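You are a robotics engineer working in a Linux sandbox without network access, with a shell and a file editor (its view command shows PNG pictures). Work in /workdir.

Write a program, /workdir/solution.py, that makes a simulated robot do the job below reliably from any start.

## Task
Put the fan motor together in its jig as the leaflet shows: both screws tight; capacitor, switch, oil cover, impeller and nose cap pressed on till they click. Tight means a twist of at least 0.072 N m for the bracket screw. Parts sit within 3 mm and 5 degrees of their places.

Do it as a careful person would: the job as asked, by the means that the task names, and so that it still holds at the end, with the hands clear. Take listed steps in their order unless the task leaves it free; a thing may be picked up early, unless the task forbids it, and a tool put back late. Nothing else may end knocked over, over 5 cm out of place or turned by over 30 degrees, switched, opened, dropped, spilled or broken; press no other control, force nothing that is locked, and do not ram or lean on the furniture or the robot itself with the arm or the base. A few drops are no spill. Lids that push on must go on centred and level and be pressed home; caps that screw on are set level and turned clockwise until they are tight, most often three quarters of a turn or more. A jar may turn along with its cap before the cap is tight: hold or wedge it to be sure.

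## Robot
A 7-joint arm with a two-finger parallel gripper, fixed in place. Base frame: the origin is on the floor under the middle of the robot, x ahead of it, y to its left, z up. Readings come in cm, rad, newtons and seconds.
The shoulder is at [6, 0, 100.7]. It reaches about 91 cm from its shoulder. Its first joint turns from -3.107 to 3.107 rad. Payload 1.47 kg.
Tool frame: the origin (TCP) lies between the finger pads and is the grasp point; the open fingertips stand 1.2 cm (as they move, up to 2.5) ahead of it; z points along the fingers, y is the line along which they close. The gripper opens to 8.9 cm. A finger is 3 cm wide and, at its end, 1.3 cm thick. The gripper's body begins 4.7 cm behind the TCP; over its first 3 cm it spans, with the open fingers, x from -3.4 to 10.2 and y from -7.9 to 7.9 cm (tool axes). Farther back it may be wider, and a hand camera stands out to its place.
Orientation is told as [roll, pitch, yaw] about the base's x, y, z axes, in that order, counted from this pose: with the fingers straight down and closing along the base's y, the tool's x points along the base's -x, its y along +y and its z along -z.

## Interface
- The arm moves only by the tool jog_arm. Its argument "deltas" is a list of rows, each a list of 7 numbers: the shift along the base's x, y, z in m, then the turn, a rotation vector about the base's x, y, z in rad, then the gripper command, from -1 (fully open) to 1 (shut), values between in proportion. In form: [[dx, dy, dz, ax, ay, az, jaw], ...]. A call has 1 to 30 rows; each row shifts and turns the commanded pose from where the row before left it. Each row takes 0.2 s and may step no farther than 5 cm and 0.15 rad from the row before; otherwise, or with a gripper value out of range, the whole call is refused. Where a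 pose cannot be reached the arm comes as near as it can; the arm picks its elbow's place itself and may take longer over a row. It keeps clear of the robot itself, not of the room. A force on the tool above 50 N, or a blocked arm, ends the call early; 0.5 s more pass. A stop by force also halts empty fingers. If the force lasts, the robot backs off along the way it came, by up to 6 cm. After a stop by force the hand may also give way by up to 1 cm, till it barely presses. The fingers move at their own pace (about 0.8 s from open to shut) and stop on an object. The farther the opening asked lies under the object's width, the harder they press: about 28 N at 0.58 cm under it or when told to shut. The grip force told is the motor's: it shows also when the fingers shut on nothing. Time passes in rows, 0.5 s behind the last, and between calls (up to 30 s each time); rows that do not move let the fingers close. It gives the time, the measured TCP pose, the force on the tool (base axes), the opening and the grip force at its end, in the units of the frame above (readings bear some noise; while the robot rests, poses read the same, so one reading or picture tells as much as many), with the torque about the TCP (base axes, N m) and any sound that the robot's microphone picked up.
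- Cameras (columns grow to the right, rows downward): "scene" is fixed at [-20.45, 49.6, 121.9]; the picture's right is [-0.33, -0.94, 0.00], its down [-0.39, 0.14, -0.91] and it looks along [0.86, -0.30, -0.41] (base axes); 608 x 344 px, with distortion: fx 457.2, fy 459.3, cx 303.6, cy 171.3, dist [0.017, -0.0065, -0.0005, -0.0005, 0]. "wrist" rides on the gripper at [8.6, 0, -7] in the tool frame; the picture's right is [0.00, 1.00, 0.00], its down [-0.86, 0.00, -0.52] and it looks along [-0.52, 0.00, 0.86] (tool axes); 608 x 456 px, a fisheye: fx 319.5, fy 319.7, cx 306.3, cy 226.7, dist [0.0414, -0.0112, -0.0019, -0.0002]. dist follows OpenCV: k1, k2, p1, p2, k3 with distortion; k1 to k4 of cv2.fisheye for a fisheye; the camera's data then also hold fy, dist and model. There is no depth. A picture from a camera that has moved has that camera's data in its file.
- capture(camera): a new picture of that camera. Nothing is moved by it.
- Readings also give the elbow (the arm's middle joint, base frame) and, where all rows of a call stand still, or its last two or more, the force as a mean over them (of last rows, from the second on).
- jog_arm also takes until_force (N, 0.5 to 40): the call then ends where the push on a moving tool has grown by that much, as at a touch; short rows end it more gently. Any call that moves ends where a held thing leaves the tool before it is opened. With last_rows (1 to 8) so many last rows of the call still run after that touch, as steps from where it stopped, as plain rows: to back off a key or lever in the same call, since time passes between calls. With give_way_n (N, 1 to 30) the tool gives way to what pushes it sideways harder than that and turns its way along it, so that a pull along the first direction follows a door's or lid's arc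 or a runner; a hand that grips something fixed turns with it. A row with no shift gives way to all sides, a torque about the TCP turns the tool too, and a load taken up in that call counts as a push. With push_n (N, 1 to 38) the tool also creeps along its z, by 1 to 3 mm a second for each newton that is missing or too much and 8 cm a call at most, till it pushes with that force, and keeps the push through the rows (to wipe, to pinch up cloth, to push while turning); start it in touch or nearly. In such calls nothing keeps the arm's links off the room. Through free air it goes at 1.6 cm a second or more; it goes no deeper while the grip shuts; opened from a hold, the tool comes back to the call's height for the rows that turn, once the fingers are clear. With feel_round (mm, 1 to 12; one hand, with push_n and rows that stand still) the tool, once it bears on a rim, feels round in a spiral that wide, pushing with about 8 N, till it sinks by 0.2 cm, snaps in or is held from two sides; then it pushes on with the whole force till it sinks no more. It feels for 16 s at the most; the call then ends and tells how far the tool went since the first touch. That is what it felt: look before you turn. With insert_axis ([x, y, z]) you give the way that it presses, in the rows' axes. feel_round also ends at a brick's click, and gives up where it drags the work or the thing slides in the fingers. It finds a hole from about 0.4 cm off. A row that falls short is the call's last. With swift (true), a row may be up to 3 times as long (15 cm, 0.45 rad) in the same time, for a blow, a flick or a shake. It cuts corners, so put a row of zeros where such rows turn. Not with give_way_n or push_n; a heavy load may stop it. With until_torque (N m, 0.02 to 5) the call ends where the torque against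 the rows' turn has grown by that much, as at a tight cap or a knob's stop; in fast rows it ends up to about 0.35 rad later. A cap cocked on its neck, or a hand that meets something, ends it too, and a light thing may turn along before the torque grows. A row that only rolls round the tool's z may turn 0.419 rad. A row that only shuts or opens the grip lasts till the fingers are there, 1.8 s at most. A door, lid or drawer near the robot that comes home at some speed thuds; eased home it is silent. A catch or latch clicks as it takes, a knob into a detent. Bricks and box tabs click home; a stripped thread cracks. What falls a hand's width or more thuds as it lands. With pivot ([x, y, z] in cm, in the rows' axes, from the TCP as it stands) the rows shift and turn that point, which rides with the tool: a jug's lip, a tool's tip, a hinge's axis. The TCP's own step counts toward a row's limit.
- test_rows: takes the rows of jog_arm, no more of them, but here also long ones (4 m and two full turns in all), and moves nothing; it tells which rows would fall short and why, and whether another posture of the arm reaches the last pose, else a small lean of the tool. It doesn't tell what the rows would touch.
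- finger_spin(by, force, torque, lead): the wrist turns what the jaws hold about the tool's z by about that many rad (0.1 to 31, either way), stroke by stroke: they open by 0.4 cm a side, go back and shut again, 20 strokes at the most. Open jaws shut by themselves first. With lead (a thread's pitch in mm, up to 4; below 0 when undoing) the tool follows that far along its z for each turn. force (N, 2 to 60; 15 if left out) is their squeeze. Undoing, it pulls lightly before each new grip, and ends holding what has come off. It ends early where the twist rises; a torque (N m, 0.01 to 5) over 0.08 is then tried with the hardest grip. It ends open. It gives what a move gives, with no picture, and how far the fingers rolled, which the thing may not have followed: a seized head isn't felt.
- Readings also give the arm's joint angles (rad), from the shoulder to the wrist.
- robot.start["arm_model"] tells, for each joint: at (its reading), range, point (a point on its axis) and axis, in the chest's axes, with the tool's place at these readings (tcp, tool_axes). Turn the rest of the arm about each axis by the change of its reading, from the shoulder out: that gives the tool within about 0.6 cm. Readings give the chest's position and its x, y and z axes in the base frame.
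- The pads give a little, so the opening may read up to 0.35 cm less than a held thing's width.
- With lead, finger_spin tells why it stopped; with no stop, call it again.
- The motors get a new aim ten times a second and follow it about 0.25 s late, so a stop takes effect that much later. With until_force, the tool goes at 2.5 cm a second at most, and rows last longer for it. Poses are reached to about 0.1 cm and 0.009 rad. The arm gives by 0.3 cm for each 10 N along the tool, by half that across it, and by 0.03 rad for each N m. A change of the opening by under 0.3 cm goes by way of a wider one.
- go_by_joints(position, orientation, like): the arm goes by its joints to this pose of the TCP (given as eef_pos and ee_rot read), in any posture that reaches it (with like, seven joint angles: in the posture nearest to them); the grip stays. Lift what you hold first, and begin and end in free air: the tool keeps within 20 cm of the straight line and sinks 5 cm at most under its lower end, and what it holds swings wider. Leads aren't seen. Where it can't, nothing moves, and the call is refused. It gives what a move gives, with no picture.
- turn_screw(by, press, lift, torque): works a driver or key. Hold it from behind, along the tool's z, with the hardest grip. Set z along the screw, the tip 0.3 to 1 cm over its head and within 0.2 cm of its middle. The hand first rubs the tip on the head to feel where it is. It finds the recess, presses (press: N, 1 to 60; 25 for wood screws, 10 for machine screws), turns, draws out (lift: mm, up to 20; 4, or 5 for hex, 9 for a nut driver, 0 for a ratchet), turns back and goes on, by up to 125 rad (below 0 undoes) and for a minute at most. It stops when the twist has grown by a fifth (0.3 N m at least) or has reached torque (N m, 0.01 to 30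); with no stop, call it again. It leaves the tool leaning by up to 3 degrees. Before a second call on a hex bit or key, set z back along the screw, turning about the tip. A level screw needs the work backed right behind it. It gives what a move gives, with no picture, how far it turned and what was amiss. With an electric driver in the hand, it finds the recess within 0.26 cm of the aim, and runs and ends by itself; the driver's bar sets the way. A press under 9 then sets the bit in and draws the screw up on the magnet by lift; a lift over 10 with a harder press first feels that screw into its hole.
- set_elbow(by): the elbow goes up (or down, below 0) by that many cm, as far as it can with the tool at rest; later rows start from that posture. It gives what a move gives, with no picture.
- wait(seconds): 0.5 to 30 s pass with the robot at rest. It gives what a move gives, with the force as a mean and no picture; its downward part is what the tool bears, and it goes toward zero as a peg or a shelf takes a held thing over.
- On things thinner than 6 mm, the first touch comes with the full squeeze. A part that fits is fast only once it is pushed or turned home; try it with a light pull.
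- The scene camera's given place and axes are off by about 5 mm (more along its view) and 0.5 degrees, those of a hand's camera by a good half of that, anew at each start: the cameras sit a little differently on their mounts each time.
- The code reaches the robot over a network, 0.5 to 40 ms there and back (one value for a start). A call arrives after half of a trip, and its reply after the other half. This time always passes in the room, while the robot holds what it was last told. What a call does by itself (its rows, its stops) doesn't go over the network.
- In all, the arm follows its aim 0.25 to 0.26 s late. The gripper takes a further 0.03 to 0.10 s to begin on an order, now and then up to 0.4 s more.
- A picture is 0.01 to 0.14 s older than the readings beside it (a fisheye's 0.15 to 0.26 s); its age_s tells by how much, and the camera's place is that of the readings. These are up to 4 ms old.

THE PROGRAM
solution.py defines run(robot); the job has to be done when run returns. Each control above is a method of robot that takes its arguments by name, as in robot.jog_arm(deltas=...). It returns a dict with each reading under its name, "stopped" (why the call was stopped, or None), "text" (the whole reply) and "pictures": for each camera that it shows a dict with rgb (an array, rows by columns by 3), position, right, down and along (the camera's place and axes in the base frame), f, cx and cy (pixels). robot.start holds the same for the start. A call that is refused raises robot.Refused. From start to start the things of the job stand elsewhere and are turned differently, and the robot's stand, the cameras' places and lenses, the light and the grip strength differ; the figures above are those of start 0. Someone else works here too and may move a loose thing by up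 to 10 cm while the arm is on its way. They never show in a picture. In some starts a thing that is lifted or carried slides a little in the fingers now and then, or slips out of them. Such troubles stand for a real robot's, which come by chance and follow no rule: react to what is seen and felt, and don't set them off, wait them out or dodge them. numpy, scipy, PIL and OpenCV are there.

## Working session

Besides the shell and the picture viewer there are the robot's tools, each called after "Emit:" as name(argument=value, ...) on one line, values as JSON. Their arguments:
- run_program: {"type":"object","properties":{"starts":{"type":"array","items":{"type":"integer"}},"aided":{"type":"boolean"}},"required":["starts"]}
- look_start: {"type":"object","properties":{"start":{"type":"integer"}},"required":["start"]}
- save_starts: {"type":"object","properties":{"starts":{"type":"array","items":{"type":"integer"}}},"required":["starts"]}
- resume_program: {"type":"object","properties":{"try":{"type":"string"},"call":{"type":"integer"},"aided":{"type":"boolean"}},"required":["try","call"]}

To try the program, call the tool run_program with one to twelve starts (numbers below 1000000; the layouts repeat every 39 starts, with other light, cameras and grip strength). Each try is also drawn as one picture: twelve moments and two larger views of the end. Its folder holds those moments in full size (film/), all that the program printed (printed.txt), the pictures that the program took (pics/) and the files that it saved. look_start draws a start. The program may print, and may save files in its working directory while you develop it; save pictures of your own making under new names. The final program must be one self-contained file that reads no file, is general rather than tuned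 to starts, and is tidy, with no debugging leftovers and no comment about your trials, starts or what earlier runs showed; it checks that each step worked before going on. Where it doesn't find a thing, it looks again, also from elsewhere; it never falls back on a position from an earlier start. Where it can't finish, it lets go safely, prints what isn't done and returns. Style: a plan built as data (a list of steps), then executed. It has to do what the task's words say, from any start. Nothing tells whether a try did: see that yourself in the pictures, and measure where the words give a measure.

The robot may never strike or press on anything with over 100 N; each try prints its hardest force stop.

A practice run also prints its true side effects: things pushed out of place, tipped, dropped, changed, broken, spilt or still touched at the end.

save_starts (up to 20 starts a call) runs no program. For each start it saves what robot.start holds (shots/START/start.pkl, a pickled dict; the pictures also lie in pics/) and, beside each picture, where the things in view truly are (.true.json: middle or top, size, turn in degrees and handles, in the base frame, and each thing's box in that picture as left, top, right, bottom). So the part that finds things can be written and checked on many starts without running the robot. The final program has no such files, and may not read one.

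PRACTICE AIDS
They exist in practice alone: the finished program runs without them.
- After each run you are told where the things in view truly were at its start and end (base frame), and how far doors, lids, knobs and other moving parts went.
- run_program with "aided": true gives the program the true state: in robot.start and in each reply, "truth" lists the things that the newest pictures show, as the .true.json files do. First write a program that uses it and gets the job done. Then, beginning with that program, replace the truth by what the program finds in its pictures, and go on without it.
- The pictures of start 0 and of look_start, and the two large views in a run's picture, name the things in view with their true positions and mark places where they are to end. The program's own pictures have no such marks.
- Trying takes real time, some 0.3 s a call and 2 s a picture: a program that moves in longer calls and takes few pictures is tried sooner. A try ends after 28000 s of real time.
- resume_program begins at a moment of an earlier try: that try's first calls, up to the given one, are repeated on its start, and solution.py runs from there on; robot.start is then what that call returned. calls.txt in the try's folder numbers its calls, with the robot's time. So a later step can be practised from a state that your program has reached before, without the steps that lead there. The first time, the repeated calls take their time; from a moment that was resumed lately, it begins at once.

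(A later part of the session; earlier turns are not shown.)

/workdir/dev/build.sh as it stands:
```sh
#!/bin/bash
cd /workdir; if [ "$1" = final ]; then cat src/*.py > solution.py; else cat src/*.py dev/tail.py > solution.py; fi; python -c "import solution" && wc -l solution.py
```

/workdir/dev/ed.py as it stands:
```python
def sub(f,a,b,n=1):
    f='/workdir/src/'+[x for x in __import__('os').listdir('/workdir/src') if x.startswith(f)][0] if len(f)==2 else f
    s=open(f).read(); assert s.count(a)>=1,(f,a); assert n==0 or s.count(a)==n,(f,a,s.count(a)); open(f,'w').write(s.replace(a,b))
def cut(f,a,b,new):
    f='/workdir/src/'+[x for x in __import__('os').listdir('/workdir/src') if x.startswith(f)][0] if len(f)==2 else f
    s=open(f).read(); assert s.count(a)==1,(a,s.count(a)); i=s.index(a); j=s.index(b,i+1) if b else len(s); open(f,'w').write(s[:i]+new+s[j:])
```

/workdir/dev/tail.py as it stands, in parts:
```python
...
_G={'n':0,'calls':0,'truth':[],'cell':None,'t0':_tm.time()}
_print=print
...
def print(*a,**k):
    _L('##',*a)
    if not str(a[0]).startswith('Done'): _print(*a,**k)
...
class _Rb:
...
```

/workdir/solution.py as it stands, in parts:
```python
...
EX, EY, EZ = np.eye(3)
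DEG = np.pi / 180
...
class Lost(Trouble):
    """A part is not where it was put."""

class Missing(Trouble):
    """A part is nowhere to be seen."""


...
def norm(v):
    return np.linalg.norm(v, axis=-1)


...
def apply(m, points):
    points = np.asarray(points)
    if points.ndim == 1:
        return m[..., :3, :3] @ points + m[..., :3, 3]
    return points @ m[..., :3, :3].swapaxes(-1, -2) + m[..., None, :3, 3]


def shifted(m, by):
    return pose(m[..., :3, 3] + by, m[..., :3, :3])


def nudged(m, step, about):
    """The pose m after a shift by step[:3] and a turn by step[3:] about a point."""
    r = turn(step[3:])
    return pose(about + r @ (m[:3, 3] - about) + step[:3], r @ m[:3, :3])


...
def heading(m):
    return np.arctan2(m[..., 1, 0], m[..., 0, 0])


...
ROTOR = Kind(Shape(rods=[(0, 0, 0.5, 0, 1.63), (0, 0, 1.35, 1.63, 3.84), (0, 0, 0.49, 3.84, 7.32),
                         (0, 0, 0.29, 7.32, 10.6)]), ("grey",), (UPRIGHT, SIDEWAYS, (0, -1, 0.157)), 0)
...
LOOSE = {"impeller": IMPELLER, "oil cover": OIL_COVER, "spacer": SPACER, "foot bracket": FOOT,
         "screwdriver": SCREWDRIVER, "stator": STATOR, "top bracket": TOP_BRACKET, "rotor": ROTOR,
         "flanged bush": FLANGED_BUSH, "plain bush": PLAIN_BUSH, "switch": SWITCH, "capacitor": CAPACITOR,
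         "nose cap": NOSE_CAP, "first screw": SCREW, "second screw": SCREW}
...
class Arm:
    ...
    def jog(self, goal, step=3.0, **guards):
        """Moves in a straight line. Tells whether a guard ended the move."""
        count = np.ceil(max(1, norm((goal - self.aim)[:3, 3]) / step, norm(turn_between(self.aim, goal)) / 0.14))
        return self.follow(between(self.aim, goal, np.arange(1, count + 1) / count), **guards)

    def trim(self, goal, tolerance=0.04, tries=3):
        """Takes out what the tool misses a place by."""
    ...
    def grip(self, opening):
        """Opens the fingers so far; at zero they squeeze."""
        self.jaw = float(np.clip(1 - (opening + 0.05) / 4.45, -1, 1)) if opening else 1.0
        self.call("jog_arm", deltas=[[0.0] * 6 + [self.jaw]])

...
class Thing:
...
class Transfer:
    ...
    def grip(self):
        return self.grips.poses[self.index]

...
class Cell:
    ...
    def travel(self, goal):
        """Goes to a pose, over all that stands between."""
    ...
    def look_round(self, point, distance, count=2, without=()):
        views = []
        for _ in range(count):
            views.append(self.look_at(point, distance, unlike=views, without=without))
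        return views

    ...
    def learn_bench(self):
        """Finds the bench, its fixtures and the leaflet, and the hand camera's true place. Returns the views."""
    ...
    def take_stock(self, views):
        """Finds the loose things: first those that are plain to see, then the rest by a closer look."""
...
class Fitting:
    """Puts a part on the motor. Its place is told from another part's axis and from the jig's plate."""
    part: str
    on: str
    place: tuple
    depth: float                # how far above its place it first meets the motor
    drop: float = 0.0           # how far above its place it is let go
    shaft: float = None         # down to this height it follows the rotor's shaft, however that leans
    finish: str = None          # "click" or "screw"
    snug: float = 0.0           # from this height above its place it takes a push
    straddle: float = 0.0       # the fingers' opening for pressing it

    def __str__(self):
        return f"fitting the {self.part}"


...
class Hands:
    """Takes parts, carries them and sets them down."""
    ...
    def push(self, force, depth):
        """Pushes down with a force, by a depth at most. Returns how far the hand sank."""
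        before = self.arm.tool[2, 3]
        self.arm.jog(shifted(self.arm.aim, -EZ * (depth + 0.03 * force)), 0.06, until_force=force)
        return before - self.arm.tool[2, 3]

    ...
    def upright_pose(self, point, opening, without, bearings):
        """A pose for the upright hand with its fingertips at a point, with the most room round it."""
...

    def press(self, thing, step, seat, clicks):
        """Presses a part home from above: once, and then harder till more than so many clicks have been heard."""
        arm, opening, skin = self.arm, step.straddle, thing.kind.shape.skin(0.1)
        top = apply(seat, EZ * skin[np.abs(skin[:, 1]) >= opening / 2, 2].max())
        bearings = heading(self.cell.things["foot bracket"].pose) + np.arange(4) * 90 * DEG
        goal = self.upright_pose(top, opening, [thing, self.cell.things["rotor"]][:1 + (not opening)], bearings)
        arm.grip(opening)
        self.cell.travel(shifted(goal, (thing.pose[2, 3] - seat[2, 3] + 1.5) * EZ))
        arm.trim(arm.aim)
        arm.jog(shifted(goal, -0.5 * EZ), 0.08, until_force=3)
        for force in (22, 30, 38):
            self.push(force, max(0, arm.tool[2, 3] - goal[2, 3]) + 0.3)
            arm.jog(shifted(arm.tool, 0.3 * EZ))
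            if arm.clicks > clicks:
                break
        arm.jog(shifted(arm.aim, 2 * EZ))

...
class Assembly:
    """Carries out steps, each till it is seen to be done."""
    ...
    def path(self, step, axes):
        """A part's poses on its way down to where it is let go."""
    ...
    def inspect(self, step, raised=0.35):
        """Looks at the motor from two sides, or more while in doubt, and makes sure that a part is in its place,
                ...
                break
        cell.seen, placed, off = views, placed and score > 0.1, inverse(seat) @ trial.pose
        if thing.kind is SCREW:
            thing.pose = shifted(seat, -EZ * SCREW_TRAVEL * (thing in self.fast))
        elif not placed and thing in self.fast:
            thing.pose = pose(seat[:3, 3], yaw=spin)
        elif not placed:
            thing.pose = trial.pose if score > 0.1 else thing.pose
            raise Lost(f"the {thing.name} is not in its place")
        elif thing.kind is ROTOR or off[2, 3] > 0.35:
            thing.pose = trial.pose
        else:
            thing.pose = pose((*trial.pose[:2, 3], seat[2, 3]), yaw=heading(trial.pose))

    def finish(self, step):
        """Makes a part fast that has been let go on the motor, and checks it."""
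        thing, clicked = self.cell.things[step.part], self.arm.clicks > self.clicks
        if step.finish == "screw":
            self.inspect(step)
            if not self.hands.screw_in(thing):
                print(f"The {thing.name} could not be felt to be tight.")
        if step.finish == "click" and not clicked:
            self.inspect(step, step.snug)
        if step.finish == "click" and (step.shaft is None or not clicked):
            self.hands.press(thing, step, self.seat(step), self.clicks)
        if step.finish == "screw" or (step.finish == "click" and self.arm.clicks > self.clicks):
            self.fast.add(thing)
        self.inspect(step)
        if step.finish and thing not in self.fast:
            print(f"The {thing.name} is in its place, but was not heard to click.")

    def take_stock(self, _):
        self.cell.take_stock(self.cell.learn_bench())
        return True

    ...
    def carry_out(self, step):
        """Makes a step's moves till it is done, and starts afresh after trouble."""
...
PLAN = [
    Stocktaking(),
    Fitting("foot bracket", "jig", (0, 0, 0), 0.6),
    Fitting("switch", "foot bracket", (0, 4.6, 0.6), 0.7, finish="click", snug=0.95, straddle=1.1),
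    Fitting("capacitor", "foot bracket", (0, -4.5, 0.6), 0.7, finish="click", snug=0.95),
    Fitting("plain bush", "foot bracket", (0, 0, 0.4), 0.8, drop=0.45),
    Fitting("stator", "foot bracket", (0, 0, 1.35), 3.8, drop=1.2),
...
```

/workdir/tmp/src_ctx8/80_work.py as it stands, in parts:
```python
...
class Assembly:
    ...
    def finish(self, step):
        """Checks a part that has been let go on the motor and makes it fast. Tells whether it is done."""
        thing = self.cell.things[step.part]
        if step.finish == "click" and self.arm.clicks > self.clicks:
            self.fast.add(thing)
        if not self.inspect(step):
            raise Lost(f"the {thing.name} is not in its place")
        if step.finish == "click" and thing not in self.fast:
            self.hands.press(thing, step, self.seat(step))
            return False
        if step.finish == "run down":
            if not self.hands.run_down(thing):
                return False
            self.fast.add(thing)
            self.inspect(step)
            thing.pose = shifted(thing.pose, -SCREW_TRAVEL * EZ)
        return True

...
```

```bash
cd /workdir && python - <<'E'
import sys; sys.path.insert(0,'dev')
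from ed import sub
import glob
def where(t): return [f.split('/')[-1][:2] for f in glob.glob('src/*.py') if t in open(f).read()][0]
def s(a,b): sub(where(a),a,b)
s('''class Missing(Trouble):''','''class Cocked(Lost):
    """A part is where it was put, but does not sit squarely."""


class Missing(Trouble):''')
s('''            raise Lost(f"the {thing.name} is not in its place")
        elif thing.kind is ROTOR''','''            raise (Cocked if score > 0.1 and norm(off[:3, 3]) < 0.6 else Lost)(f"the {thing.name} is not in its place")
        elif thing.kind is ROTOR''')
s('''        if step.finish == "screw":
            self.inspect(step)
''','''        for _ in range(step.taps):
            with suppress(Cocked):
                return self.inspect(step)
            print(f"The {thing.name} is cocked and gets a push.")
            self.hands.press(thing, step, self.seat(step), -1)
        if step.finish == "screw":
            self.inspect(step)
''')
s('''    straddle: float = 0.0       # the fingers' opening for pressing it
''','''    straddle: float = 0.0       # the fingers' opening for pressing it
    taps: int = 0               # how often it may be pressed to right it, if it is cocked
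''')
s('''0.8, drop=0.45),''','''0.8, drop=0.45, taps=2),''')
E
dev/build.sh && cat >> solution.py <<'E'

def run(robot):
    _G['start']=robot.start
    try:
        A=Assembly(_Rb(robot)); c=A.cell; arm=A.arm; st=PLAN[4]
        def tr(tag):
            c.look_round(apply(A.seat(st),EZ),19,1,c.fitted); t=[t for t in _G['truth'] if t['name']=='plain bush'][0]
            _print(tag,np.round(t['centre'],2),'tilt',t['tilt'],flush=True); return t
        c.take_stock(c.learn_bench())
        for s in PLAN[1:5]:
            th=Thing(s.part,LOOSE[s.part],A.seat(s)); c.things[s.part]=th; c.fitted.append(th)
            if s is PLAN[1]:
                for n in PLAN[2:5]: c.things.pop(n.part,None)
                A.inspect(s)
        for k,ang in enumerate((0,14,-15,16)):
            th=c.things['plain bush']
            if ang:
                seat=A.seat(st); goal=A.hands.upright_pose(apply(seat,1.2*EZ),1.76,[th],heading(seat)+np.arange(4)*90*DEG)
                arm.grip(2.6); c.travel(shifted(goal,1.5*EZ)); arm.jog(goal,.3,until_force=4); arm.trim(goal); arm.grip(0)
                arm.jog(shifted(arm.aim,.4*EZ),.1)
                ax=goal[:3,0] if k!=2 else goal[:3,1]
                arm.jog(nudged(arm.aim,np.r_[0,0,0,ax*ang*DEG],apply(seat,.8*EZ)),.1)
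                arm.jog(shifted(arm.aim,-.3*EZ),.05,until_force=3); arm.grip(2.6); arm.jog(shifted(arm.aim,2.5*EZ),.5)
            tr('before %d'%k)
            try: A.finish(st)
            except Lost as e: _print('LOST',type(e).__name__)
            tr('after %d'%k)
    except Exception as e: _print(_tb.format_exc(limit=-5))
E
python -c "import solution"
python - <<'E'
import cv2,numpy as np
d='/workdir/runs/059_start1016/pics/'
out=[]
for f in ['984','991','994','1003']:
    im=cv2.imread(d+f+'_wrist.png'); cv2.putText(im,f,(3,14),0,.5,(0,255,255),1); out.append(im)
cv2.imwrite('/workdir/tmp/a.png',np.vstack([np.hstack(out[:2]),np.hstack(out[2:])]))
E
```

```text
2578 solution.py
```

Emit:
resume_program(try="059_start1010", call=309, aided=true)

```text
start 1010: the program ran to its end; ended at 861 s after 222 calls; force stops 0; side effects: none; picture: runs/060_start1010/film.png
truly, at the start (base frame, cm): motor foot bracket middle [22.8, 41.3, 76.8], turned -65.0 degrees; plain bush middle [41.6, 38.3, 74.8], turned -159.0 degrees; wound stator middle [33.9, 49.3, 75.8], turned 116.0 degrees; rotor middle [47.4, 15.7, 79.3], turned -27.0 degrees; shaft spacer middle [51.1, 34.5, 74.5], turned 84.0 degrees; motor top bracket middle [41.8, 55.7, 74.6], turned -64.0 degrees; flanged bush middle [45.6, 23.6, 74.8], turned 97.0 degrees; run capacitor middle [52.9, 10.0, 74.7], turned -76.0 degrees; bracket screw middle [39.7, 36.8, 76.2], turned -154.0 degrees; speed switch middle [51.9, 17.1, 74.7], turned -154.0 degrees; oil cover middle [41.5, 18.1, 74.6], turned -121.0 degrees; fan impeller middle [48.7, 44.0, 75.1], turned -45.0 degrees; nose cap middle [28.3, 29.4, 75.0], turned 18.0 degrees; green cross screwdriver middle [62.6, 32.2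, 75.5], turned -45.0 degrees
truly, at the end (base frame, cm): motor foot bracket middle [38.3, 31.0, 78.0], turned -45.0 degrees; plain bush middle [41.1, 39.0, 74.8], turned -158.0 degrees; wound stator middle [33.9, 49.3, 75.8], turned 116.0 degrees; rotor middle [47.4, 15.7, 79.3], turned -27.0 degrees; shaft spacer middle [51.1, 34.5, 74.5], turned 84.0 degrees; motor top bracket middle [41.8, 55.7, 74.6], turned -64.0 degrees; flanged bush middle [45.6, 23.6, 74.8], turned 97.0 degrees; run capacitor middle [35.0, 27.8, 77.4], turned -45.0 degrees; bracket screw middle [38.6, 37.2, 75.5], turned -123.0 degrees; bracket screw middle [26.8, 53.3, 74.3], turned 79.0 degrees; speed switch middle [14.0, 8.7, 5.3], turned 123.0 degrees; oil cover middle [41.5, 18.1, 74.6], turned -121.0 degrees; fan impeller middle [48.7, 44.0, 75.1], turned -45.0 degrees; nose cap middle [28.3, 29.4, 75.0], turned 18.0 degrees; green cross screwdriver middle [62.6, 32.2, 75.5], turned -45.0 degrees; leaflet middle [63.1, 55.5, 87.3], turned -45.0 degrees
before 0 [41.1 39.  74.8] tilt 0
LOST Lost
after 0 [41.1 39.  74.8] tilt 0
before 1 [41.1 39.  74.8] tilt 0
LOST Lost
after 1 [41.1 39.  74.8] tilt 0
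before 2 [41.1 39.  74.8] tilt 0
LOST Lost
after 2 [41.1 39.  74.8] tilt 0
before 3 [41.1 39.  74.8] tilt 0
LOST Lost
after 3 [41.1 39.  74.8] tilt 0
```

View /workdir/tmp/a.png

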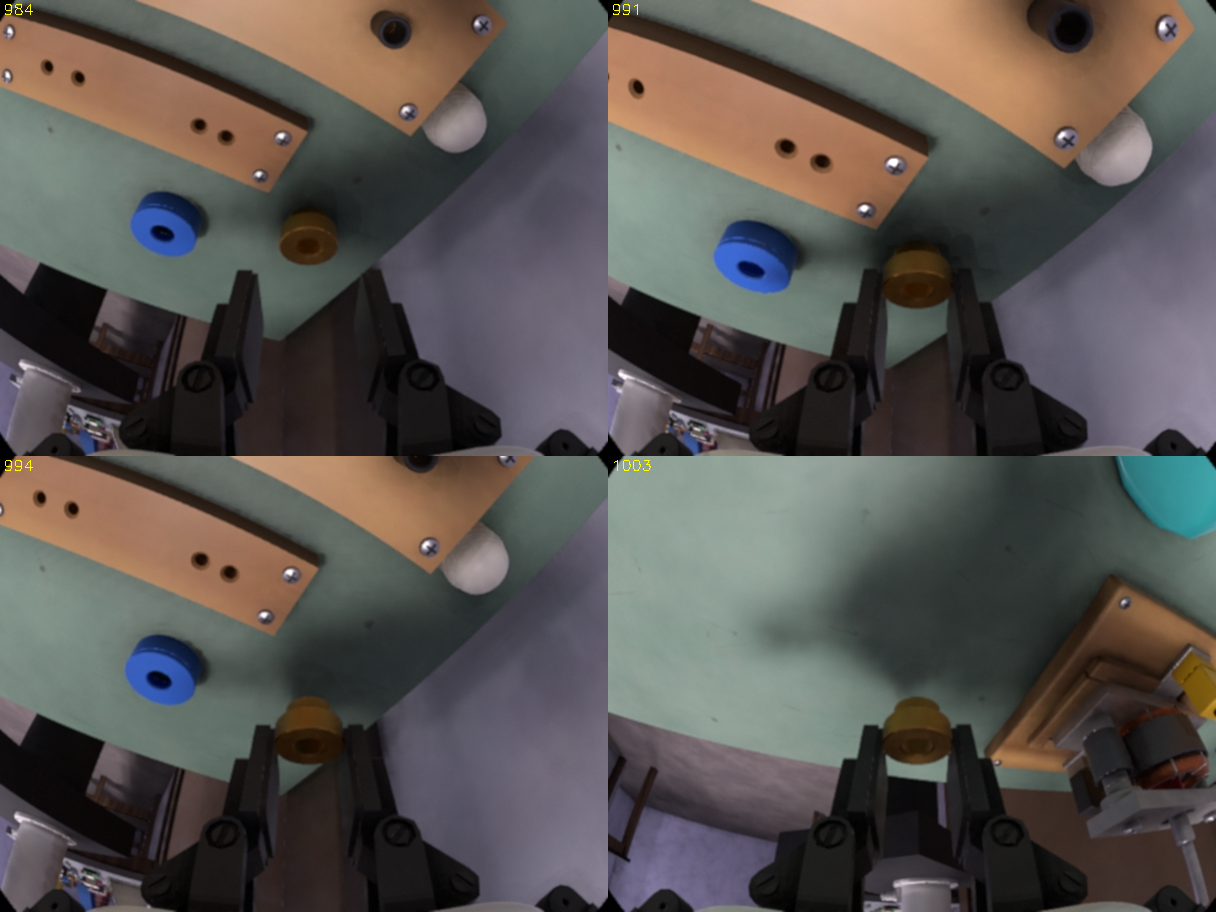

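```bash
cd /workdir && python - <<'E'
s=open('solution.py').read()
a=s.rindex("        c.take_stock(c.learn_bench())"); b=s.rindex("        for k,ang in enumerate")
s=s[:a]+"        for s in (PLAN[0],PLAN[1],PLAN[4]): A.carry_out(s)\n"+s[b:].replace("enumerate((0,14,-15,16))","enumerate((14,14,-15,16),1)")
open('solution.py','w').write(s)
E
python -c "import solution"; sed -n 612,670p solution.py; sed -n 1583,1675p solution.py; grep -n "def hand_points" -A22 solution.py; for n in 991 994 1003; do cat runs/059_start1016/pics/${n}_wrist.json | cut -c1-170; echo; done; cat dev/lib.py | head -20
```

```text
# ---------------------------------------------------------------- free space

class Relief:
    """A map of heights over and around the bench, in the jig's axes."""

    CELL, CORNER, CELLS = 0.1, np.array([-62.0, -70.0]), (1020, 1200)

    def __init__(self, bench, leaflet, heights=None):
        self.bench, self.back, self.leaflet, self.widened = bench, inverse(bench).astype(np.float32), leaflet, {}
        self.heights = np.zeros(self.CELLS, np.float32) if heights is None else heights

    @classmethod
    def of_room(cls, bench, shoulder, leaflet, doubt=0.0):
        """The wall, the door, the leaflet, the neighbouring kit and the robot's own stand."""
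        u, v = np.ix_(*(np.arange(count) * cls.CELL + low for count, low in zip(cls.CELLS, cls.CORNER)))
        base = apply(inverse(bench), shoulder)
        from_base = np.hypot(u - base[0], v - base[1])

        def block(height, u0, u1, v0, v1):
            return np.float32(height) * ((u > u0 - doubt) & (u < u1 + doubt) & (v > v0 - doubt) & (v < v1 + doubt))

        foot, slope, middle = leaflet
        heights = reduce(np.maximum, [
            block(200, 34.5, 99, -99, 99), block(200, 30.35, 99, -99, -4.9),
            ((v - foot - slope * u + 0.1 + doubt) * 1.45).clip(0, 27) * block(1, middle - 21.5, middle + 21.5, 0, 99),
            ((v - 23.5 + doubt) * 1.45).clip(0, 27) * block(1, -99, -35, 0, 99),
            block(1.4, -99, -29.7, 7.8, 18.7), block(4.5, -99, -30.6, 10.4, 17.2), block(8, -99, -38, 7.8, 18.7),
            block(2.2, -99, -34.1, -9, 2.2), np.where(from_base < 8, 35, 3 * (from_base < 20))])
        return cls(bench, leaflet, heights.astype(np.float32))

    def cells(self, local):
        index = ((local[..., :2] - self.CORNER.astype(np.float32)) / self.CELL + 0.5).astype(np.int32)
        return index[..., 0].clip(0, self.CELLS[0] - 1), index[..., 1].clip(0, self.CELLS[1] - 1)

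    def adding(self, things):
        heights = self.heights.copy()
        for thing in things:
            local = apply(self.back @ thing.pose, thing.kind.shape.skin(0.1))
            np.maximum.at(heights, self.cells(local), local[:, 2].astype(np.float32))
        return Relief(self.bench, self.leaflet, heights)

    def before_leaflet(self, points):
        u, v, z = apply(self.back, points).T
        return (v < self.leaflet[0] + self.leaflet[1] * u + 0.5 * z - 0.35) | (np.abs(u - self.leaflet[2]) > 22)

    def height_at(self, point):
        u, v = self.cells(apply(self.back, point))
        return self.heights[max(u - 1, 0):u + 2, max(v - 1, 0):v + 2].max()

    def headroom(self, poses, points, margin=0.0):
        """For each pose, how far its points keep above all that stands within a margin of them."""
        if margin not in self.widened:
            width = 2 * round(margin / self.CELL) + 1
            self.widened[margin] = cv2.dilate(self.heights, cv2.getStructuringElement(cv2.MORPH_ELLIPSE, (width, width)))
        if poses.ndim == 3 and len(poses) > 1 and poses.size * points.size > 5e7:
            return np.concatenate([self.headroom(half, points, margin) for half in np.array_split(poses, 2)])
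        local = apply((self.back @ poses).astype(np.float32), points.astype(np.float32))
        return [t for t in self.things.values() if t not in without and t is not self.held]

    def relief(self, *without):
        """The heights of all that is known, but for some things and the one in the hand."""
        things = self.others(*without)
        key = id(self.room), b"".join(thing.pose.tobytes() for thing in things)
        if key not in self.reliefs:
            self.reliefs = {**dict(list(self.reliefs.items())[-3:]), key: self.room.adding(things)}
        return self.reliefs[key]

    # ---- getting about

    def clear(self, tools, joints, margin):
        """Which of the arm's poses keep a margin from everything? With a wide one, an empty hand also
        clears whatever may have been moved into its way."""
        points, relief = hand_points(round(self.arm.opening, 1))[::2], self.relief()
        if self.held:
            points = np.r_[points, apply(self.hold, self.held.kind.shape.skin(0.5))]
        free = relief.headroom(tools, points, margin) > margin
        free &= relief.headroom(np.eye(4), self.arm.chain.link_points(joints), 0.4) > 0.3
        if margin >= WIDE_BERTH and not self.held:
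            tallest = max([apply(t.pose, t.kind.shape.skin(0.5))[:, 2].max() for t in self.loose] + [TABLE])
            floor = tallest + 0.7 if "rotor" in self.things else TABLE + 12
            free &= apply(tools, points[::4])[..., 2].min(1) > floor
        return free

    def lifts(self, tool, joints, margin):
        """Free poses that a straight move from a pose reaches, upward, more upright and to where the elbow
        has more room: (cost, pose, joints)."""
        lean = turn_between(np.eye(3), shortest_turn(tool[:3, 2], -EZ))
        rightings = [0, 0.25, 0.5] if norm(lean) > 0.4 and abs(joints[5]) > 0.6 else [0]
        rise, pull, right = lattice([0, 1.5, 3.5, 6, 9, 13, 18, 24], [0, 2.5, 7], rightings).T
        way = tool[:3, 3] - self.arm.chain.shoulder if joints[3] > 2.7 else apply(self.bench, (-2, -12, 0)) - tool[:3, 3]
        shifts = np.outer(rise, EZ) + np.outer(pull, unit(way * (1, 1, 0)))
        tools = pose(tool[:3, 3] + shifts, turn(np.outer(right, lean)) @ tool[:3, :3])
        angles, fair = self.arm.chain.solve(tools, joints)
        fair &= self.arm.chain.leeway(angles) > 0.15
        angles[0], fair[0] = joints, True
        fair &= (np.abs(angles - joints).max(1) < 1.2) & self.clear(tools, angles, margin)
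        for i in np.flatnonzero(fair & (pull + right > 0)):
            shares = fractions(rise[i] + pull[i] + 10 * right[i], 0.7)
            fair[i] = self.clear(between(tool, tools[i], shares), joints + np.outer(shares, angles[i] - joints), 0.1).all()
        return [(rise[i] + 1.5 * pull[i] + 16 * right[i], tools[i], angles[i]) for i in np.flatnonzero(fair)]

    def swing_is_clear(self, start, end, margin):
        joints = np.linspace(start, end, 3 + int(np.abs(end - start).max() / 0.04))
        tools = self.arm.chain.forward(joints)[0]
        return self.clear(tools[::4], joints[::4], margin).all() and self.clear(tools, joints, margin).all()

    def route(self, start, goal, margin=WIDE_BERTH):
        """The lowest way between two poses of the arm: where it leaves the one, and comes down to the other."""
        ways = sorted(product(self.lifts(*start, margin), self.lifts(*goal, margin)), key=lambda way: way[0][0] + way[1][0])
        return next(((up, down) for up, down in ways[:150] if self.swing_is_clear(up[2], down[2], margin)), None)

    def next_leg(self, goal):
        """The first leg of a way to a goal, direct or by a place high over the bench, and whether it is the last."""
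        here = self.arm.aim, self.arm.joints
        hubs = self.bench @ pose([(-2, -6, 22), (-8, -12, 30)], aimed(90 * DEG, 0.0))
        for margin in (WIDE_BERTH, 0.6):
            if leg := self.route(here, goal, margin):
                return leg, margin, True
            for hub in zip(hubs, self.arm.chain.solve(hubs)[0]):
                if self.route(hub, goal, margin) and (leg := self.route(here, hub, margin)):
                    return leg, margin, False
        raise NoWay("there is no free way to a pose")

    def travel(self, goal):
        """Goes to a pose, over all that stands between."""
        arm = self.arm
        (joints,), (reached,) = arm.chain.solve(goal[None])
        for _ in range(5 * reached):
            ((rise, up, _), (_, down, angles)), margin, last = self.next_leg((goal, joints))
            if rise:
                arm.jog(up, 2.0)
            if self.swing_is_clear(arm.joints, angles, margin - 0.4):
                arm.swing(down, angles)
                if last and not np.allclose(goal, arm.aim) and arm.jog(goal, 0.5, until_force=6):
                    raise Trouble("the hand met something on its way down")
                if last:
                    return
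        raise NoWay("a pose is out of reach")

    def leave_door(self):
        """Turns the whole arm away from the door till it has room."""
        joints = self.arm.joints + np.outer(np.arange(0, 0.8, 0.1), np.eye(7)[0])
        tools = self.arm.chain.forward(joints)[0]
        points = np.concatenate([apply(tools, hand_points(WIDE_OPEN)), self.arm.chain.link_points(joints)], 1)
        if turned := apply(inverse(self.bench), points)[..., 0].max(1).clip(BENCH_RIGHT - 8).argmin():
            self.arm.swing(tools[turned], joints[turned])

    # ---- looking

    def view(self):
436:def hand_points(opening):
437-    """Points on the hand, in the tool's axes."""
438-    return np.concatenate([fingers(opening).skin(0.5), PALM.skin(1.3)]).astype(np.float32)
439-
440-
441-class Chain:
442-    """The arm's kinematics. Solutions twist the upper arm and the forearm as little as they can;
443-    where the last joint would meet its stop, the elbow swings to the left, away from the door."""
444-
445-    ROLLS = -2.7, 2.45
446-
447-    def __init__(self, start):
448-        model = start["arm_model"]
449-        chest = pose(start["chest position"], np.transpose(start["chest axes"]))
450-        self.home, self.range = np.array(model["at"]), np.array(model["range"])
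451-        self.points, self.axes = apply(chest, model["point"]), unit(model["axis"]) @ chest[:3, :3].T
452-        self.tool = chest @ pose(model["tcp"], np.transpose(model["tool_axes"]))
453-        self.shoulder = self.points[0]
454-
455-    def forward(self, joints):
456-        """The tool's poses, and the joints' places and axes, for rows of joint angles."""
457-        frame, points, axes = np.tile(np.eye(4), (len(joints), 1, 1)), [], []
458-        for point, axis, angle in zip(self.points, self.axes, (joints - self.home).T):
{"position": [62.59, 34.34, 82.31], "right": [0.968, -0.251, -0.0024], "down": [-0.1724, -0.6719, 0.7204], "along": [-0.1824, -0.6968, -0.6937], "f": 319.5, "cx": 306.3, 

{"position": [62.57, 34.21, 84.53], "right": [0.9681, -0.2506, -0.0059], "down": [-0.1691, -0.6701, 0.7228], "along": [-0.1851, -0.6987, -0.6911], "f": 319.5, "cx": 306.3

{"position": [36.96, 59.16, 85.36], "right": [0.872, -0.4895, -0.0015], "down": [-0.3404, -0.6089, 0.7165], "along": [-0.3516, -0.6242, -0.6976], "f": 319.5, "cx": 306.3,

import glob,pickle,sys,time,os,json
for _f in sorted(glob.glob('/workdir/src/*.py')): exec(compile(open(_f).read(),_f,'exec'))
np.set_printoptions(suppress=True,precision=3,linewidth=200)
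def grid(ims,cols,out='/workdir/tmp/a.png',scale=1):
    if scale!=1: ims=[cv2.resize(i,None,fx=scale,fy=scale,interpolation=cv2.INTER_AREA if scale<1 else cv2.INTER_CUBIC) for i in ims]
    h=max(i.shape[0] for i in ims); w=max(i.shape[1] for i in ims)
    S=np.zeros(((len(ims)+cols-1)//cols*h,cols*w,3),np.uint8)
    for k,i in enumerate(ims): S[k//cols*h:k//cols*h+i.shape[0],k%cols*w:k%cols*w+i.shape[1]]=i
    cv2.imwrite(out,S[:,:,::-1])
def toolof(D): return pose(D['eef_pos'],Rotation.from_euler('xyz',D['ee_rot']).as_matrix()@Arm.READINGS)
def viewof(D,mount=np.eye(4)): return View(D['pictures']['wrist'],toolof(D),D['gripper_width'],mount)
def survey(s): return pickle.load(open(sorted(glob.glob(f'/workdir/runs/*_start{s}/survey.pkl'))[-1],'rb'))
S15=[0,1,2,3,4,6,10,13,16,18,20,22,29,33,37]
def loaded(s):
    B,st,out=survey(s); m,fp=pickle.load(open(f'/workdir/tmp/cal{s}.pkl','rb'))
    return [viewof(D,m) for D in out],fp,out
def mosaic(views,J,z=0,box=(-42,38,-16,28),ppc=8):
    us=np.arange(box[0],box[1],1/ppc); vs=np.arange(box[3],box[2],-1/ppc); P=apply(J,lattice(vs,us,[z])[:,[1,0,2]]).reshape(len(vs),len(us),3)
    tot=0;cnt=1e-30
    for v in views:
```

Emit:
run_program(starts=[1010,45], aided=true)

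```text
start 1010: the program ran to its end; ended at 366 s after 253 calls; force stops 0; side effects: none; picture: runs/061_start1010/film.png
truly, at the start (base frame, cm): motor foot bracket middle [22.8, 41.3, 76.8], turned -65.0 degrees; plain bush middle [41.6, 38.3, 74.8], turned -159.0 degrees; wound stator middle [33.9, 49.3, 75.8], turned 116.0 degrees; rotor middle [47.4, 15.7, 79.3], turned -27.0 degrees; shaft spacer middle [51.1, 34.5, 74.5], turned 84.0 degrees; motor top bracket middle [41.8, 55.7, 74.6], turned -64.0 degrees; flanged bush middle [45.6, 23.6, 74.8], turned 97.0 degrees; run capacitor middle [52.9, 10.0, 74.7], turned -76.0 degrees; bracket screw middle [39.7, 36.8, 76.2], turned -154.0 degrees; speed switch middle [51.9, 17.1, 74.7], turned -154.0 degrees; oil cover middle [41.5, 18.1, 74.6], turned -121.0 degrees; fan impeller middle [48.7, 44.0, 75.1], turned -45.0 degrees; nose cap middle [28.3, 29.4, 75.0], turned 18.0 degrees; green cross screwdriver middle [62.6, 32.2, 75.5], turned -45.0 degrees
truly, at the end (base frame, cm): motor foot bracket middle [38.3, 31.0, 78.0], turned -45.0 degrees; plain bush middle [38.2, 30.9, 76.4], turned 123.0 degrees; wound stator middle [33.9, 49.3, 75.8], turned 116.0 degrees; rotor middle [47.4, 15.7, 79.3], turned -27.0 degrees; shaft spacer middle [51.1, 34.5, 74.5], turned 84.0 degrees; motor top bracket middle [41.8, 55.7, 74.6], turned -64.0 degrees; flanged bush middle [45.6, 23.6, 74.8], turned 97.0 degrees; run capacitor middle [52.9, 10.0, 74.7], turned -76.0 degrees; bracket screw middle [39.7, 36.8, 76.2], turned -154.0 degrees; bracket screw middle [26.8, 53.4, 74.3], turned 81.0 degrees; speed switch middle [51.9, 17.1, 74.7], turned -154.0 degrees; oil cover middle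 [41.5, 18.1, 74.6], turned -121.0 degrees; fan impeller middle [48.7, 44.0, 75.1], turned -45.0 degrees; nose cap middle [28.3, 29.4, 75.0], turned 18.0 degrees; green cross screwdriver middle [62.6, 32.2, 75.5], turned -45.0 degrees; leaflet middle [63.1, 55.5, 87.3], turned -45.0 degrees
before 1 [38.2 30.9 76.4] tilt 0
after 1 [38.2 30.9 76.4] tilt 0
before 2 [38.1 30.9 76.6] tilt 14
after 2 [38.1 30.9 76.6] tilt 14
before 3 [38.3 31.1 76.4] tilt 0
after 3 [38.3 31.1 76.4] tilt 0
before 4 [38.2 30.9 76.4] tilt 0
after 4 [38.2 30.9 76.4] tilt 0

start 45: the program ran to its end; ended at 217 s after 132 calls; force stops 0; side effects: none; picture: runs/061_start45/film.png
truly, at the start (base frame, cm): motor foot bracket middle [29.5, 47.6, 76.8], turned 86.0 degrees; plain bush middle [50.7, 28.7, 74.8], turned 88.0 degrees; wound stator middle [34.9, 61.4, 75.8], turned -57.0 degrees; rotor middle [57.0, 29.6, 79.3], turned -40.0 degrees; shaft spacer middle [62.1, 14.5, 74.5], turned 40.0 degrees; motor top bracket middle [42.5, 55.7, 74.6], turned -135.0 degrees; flanged bush middle [54.6, 24.4, 74.8], turned -15.0 degrees; run capacitor middle [56.8, 17.2, 74.7], turned -41.0 degrees; bracket screw middle [55.8, 26.9, 74.3], turned 13.0 degrees; speed switch middle [48.9, 46.7, 75.0], turned 126.0 degrees; oil cover middle [46.0, 25.6, 74.6], turned -48.0 degrees; fan impeller middle [55.9, 50.3, 75.1], turned -44.0 degrees; nose cap middle [65.8, 37.6, 75.0], turned 129.0 degrees; green cross screwdriver middle [71.4, 39.7, 75.5], turned -49.0 degrees
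truly, at the end (base frame, cm): motor foot bracket middle [45.4, 38.2, 78.0], turned -45.0 degrees; plain bush middle [45.3, 38.1, 76.4], turned 15.0 degrees; wound stator middle [34.9, 61.4, 75.8], turned -57.0 degrees; rotor middle [57.0, 29.6, 79.3], turned -40.0 degrees; shaft spacer middle [62.1, 14.5, 74.5], turned 40.0 degrees; motor top bracket middle [42.5, 55.7, 74.6], turned -135.0 degrees; flanged bush middle [54.6, 24.4, 74.8], turned -15.0 degrees; run capacitor middle [56.8, 17.2, 74.7], turned -41.0 degrees; bracket screw middle [55.8, 26.9, 74.3], turned 13.0 degrees; speed switch middle [48.9, 46.7, 75.0], turned 126.0 degrees; oil cover middle [46.0, 25.6, 74.6], turned -48.0 degrees; fan impeller middle [55.9, 50.3, 75.1], turned -44.0 degrees; nose cap middle [65.8, 37.6, 75.0], turned 129.0 degrees; green cross screwdriver middle [71.4, 39.7, 75.5], turned -49.0 degrees; leaflet middle [69.8, 62.8, 87.3], turned -43.0 degrees; protection card middle [29.2, 69.8, 76.3], turned -45.0 degrees
Traceback (most recent call last):
  File "solution.py", line 2517, in _jog2
    r=_jog(s,goal,*a,**k)
  File "solution.py", line 569, in jog
    return self.follow(between(self.aim, goal, np.arange(1, count + 1) / count), **guards)
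           ~~~~~~~~~~~^^^^^^^^^^^^^^^^^^^^^^^^^^^^^^^^^^^^^^^^^^^^^^^^^^^^^^^^^^^^^^^^^^^^
  File "solution.py", line 2536, in _follow2
    a=s.tool; r=_follow(s,tools,**k)
                ~~~~~~~^^^^^^^^^^^^^
  File "solution.py", line 561, in follow
    if self.call("jog_arm", deltas=rows[row:row + 30], **guards):
       ~~~~~~~~~^^^^^^^^^^^^^^^^^^^^^^^^^^^^^^^^^^^^^^^^^^^^^^^^
  File "solution.py", line 553, in call
    raise (Slip if "left the tool" in stopped else Trouble)(stopped)
<run_path>.Slip: stopped in row 5: the held thing left the tool; the commanded pose is now the measured one
```

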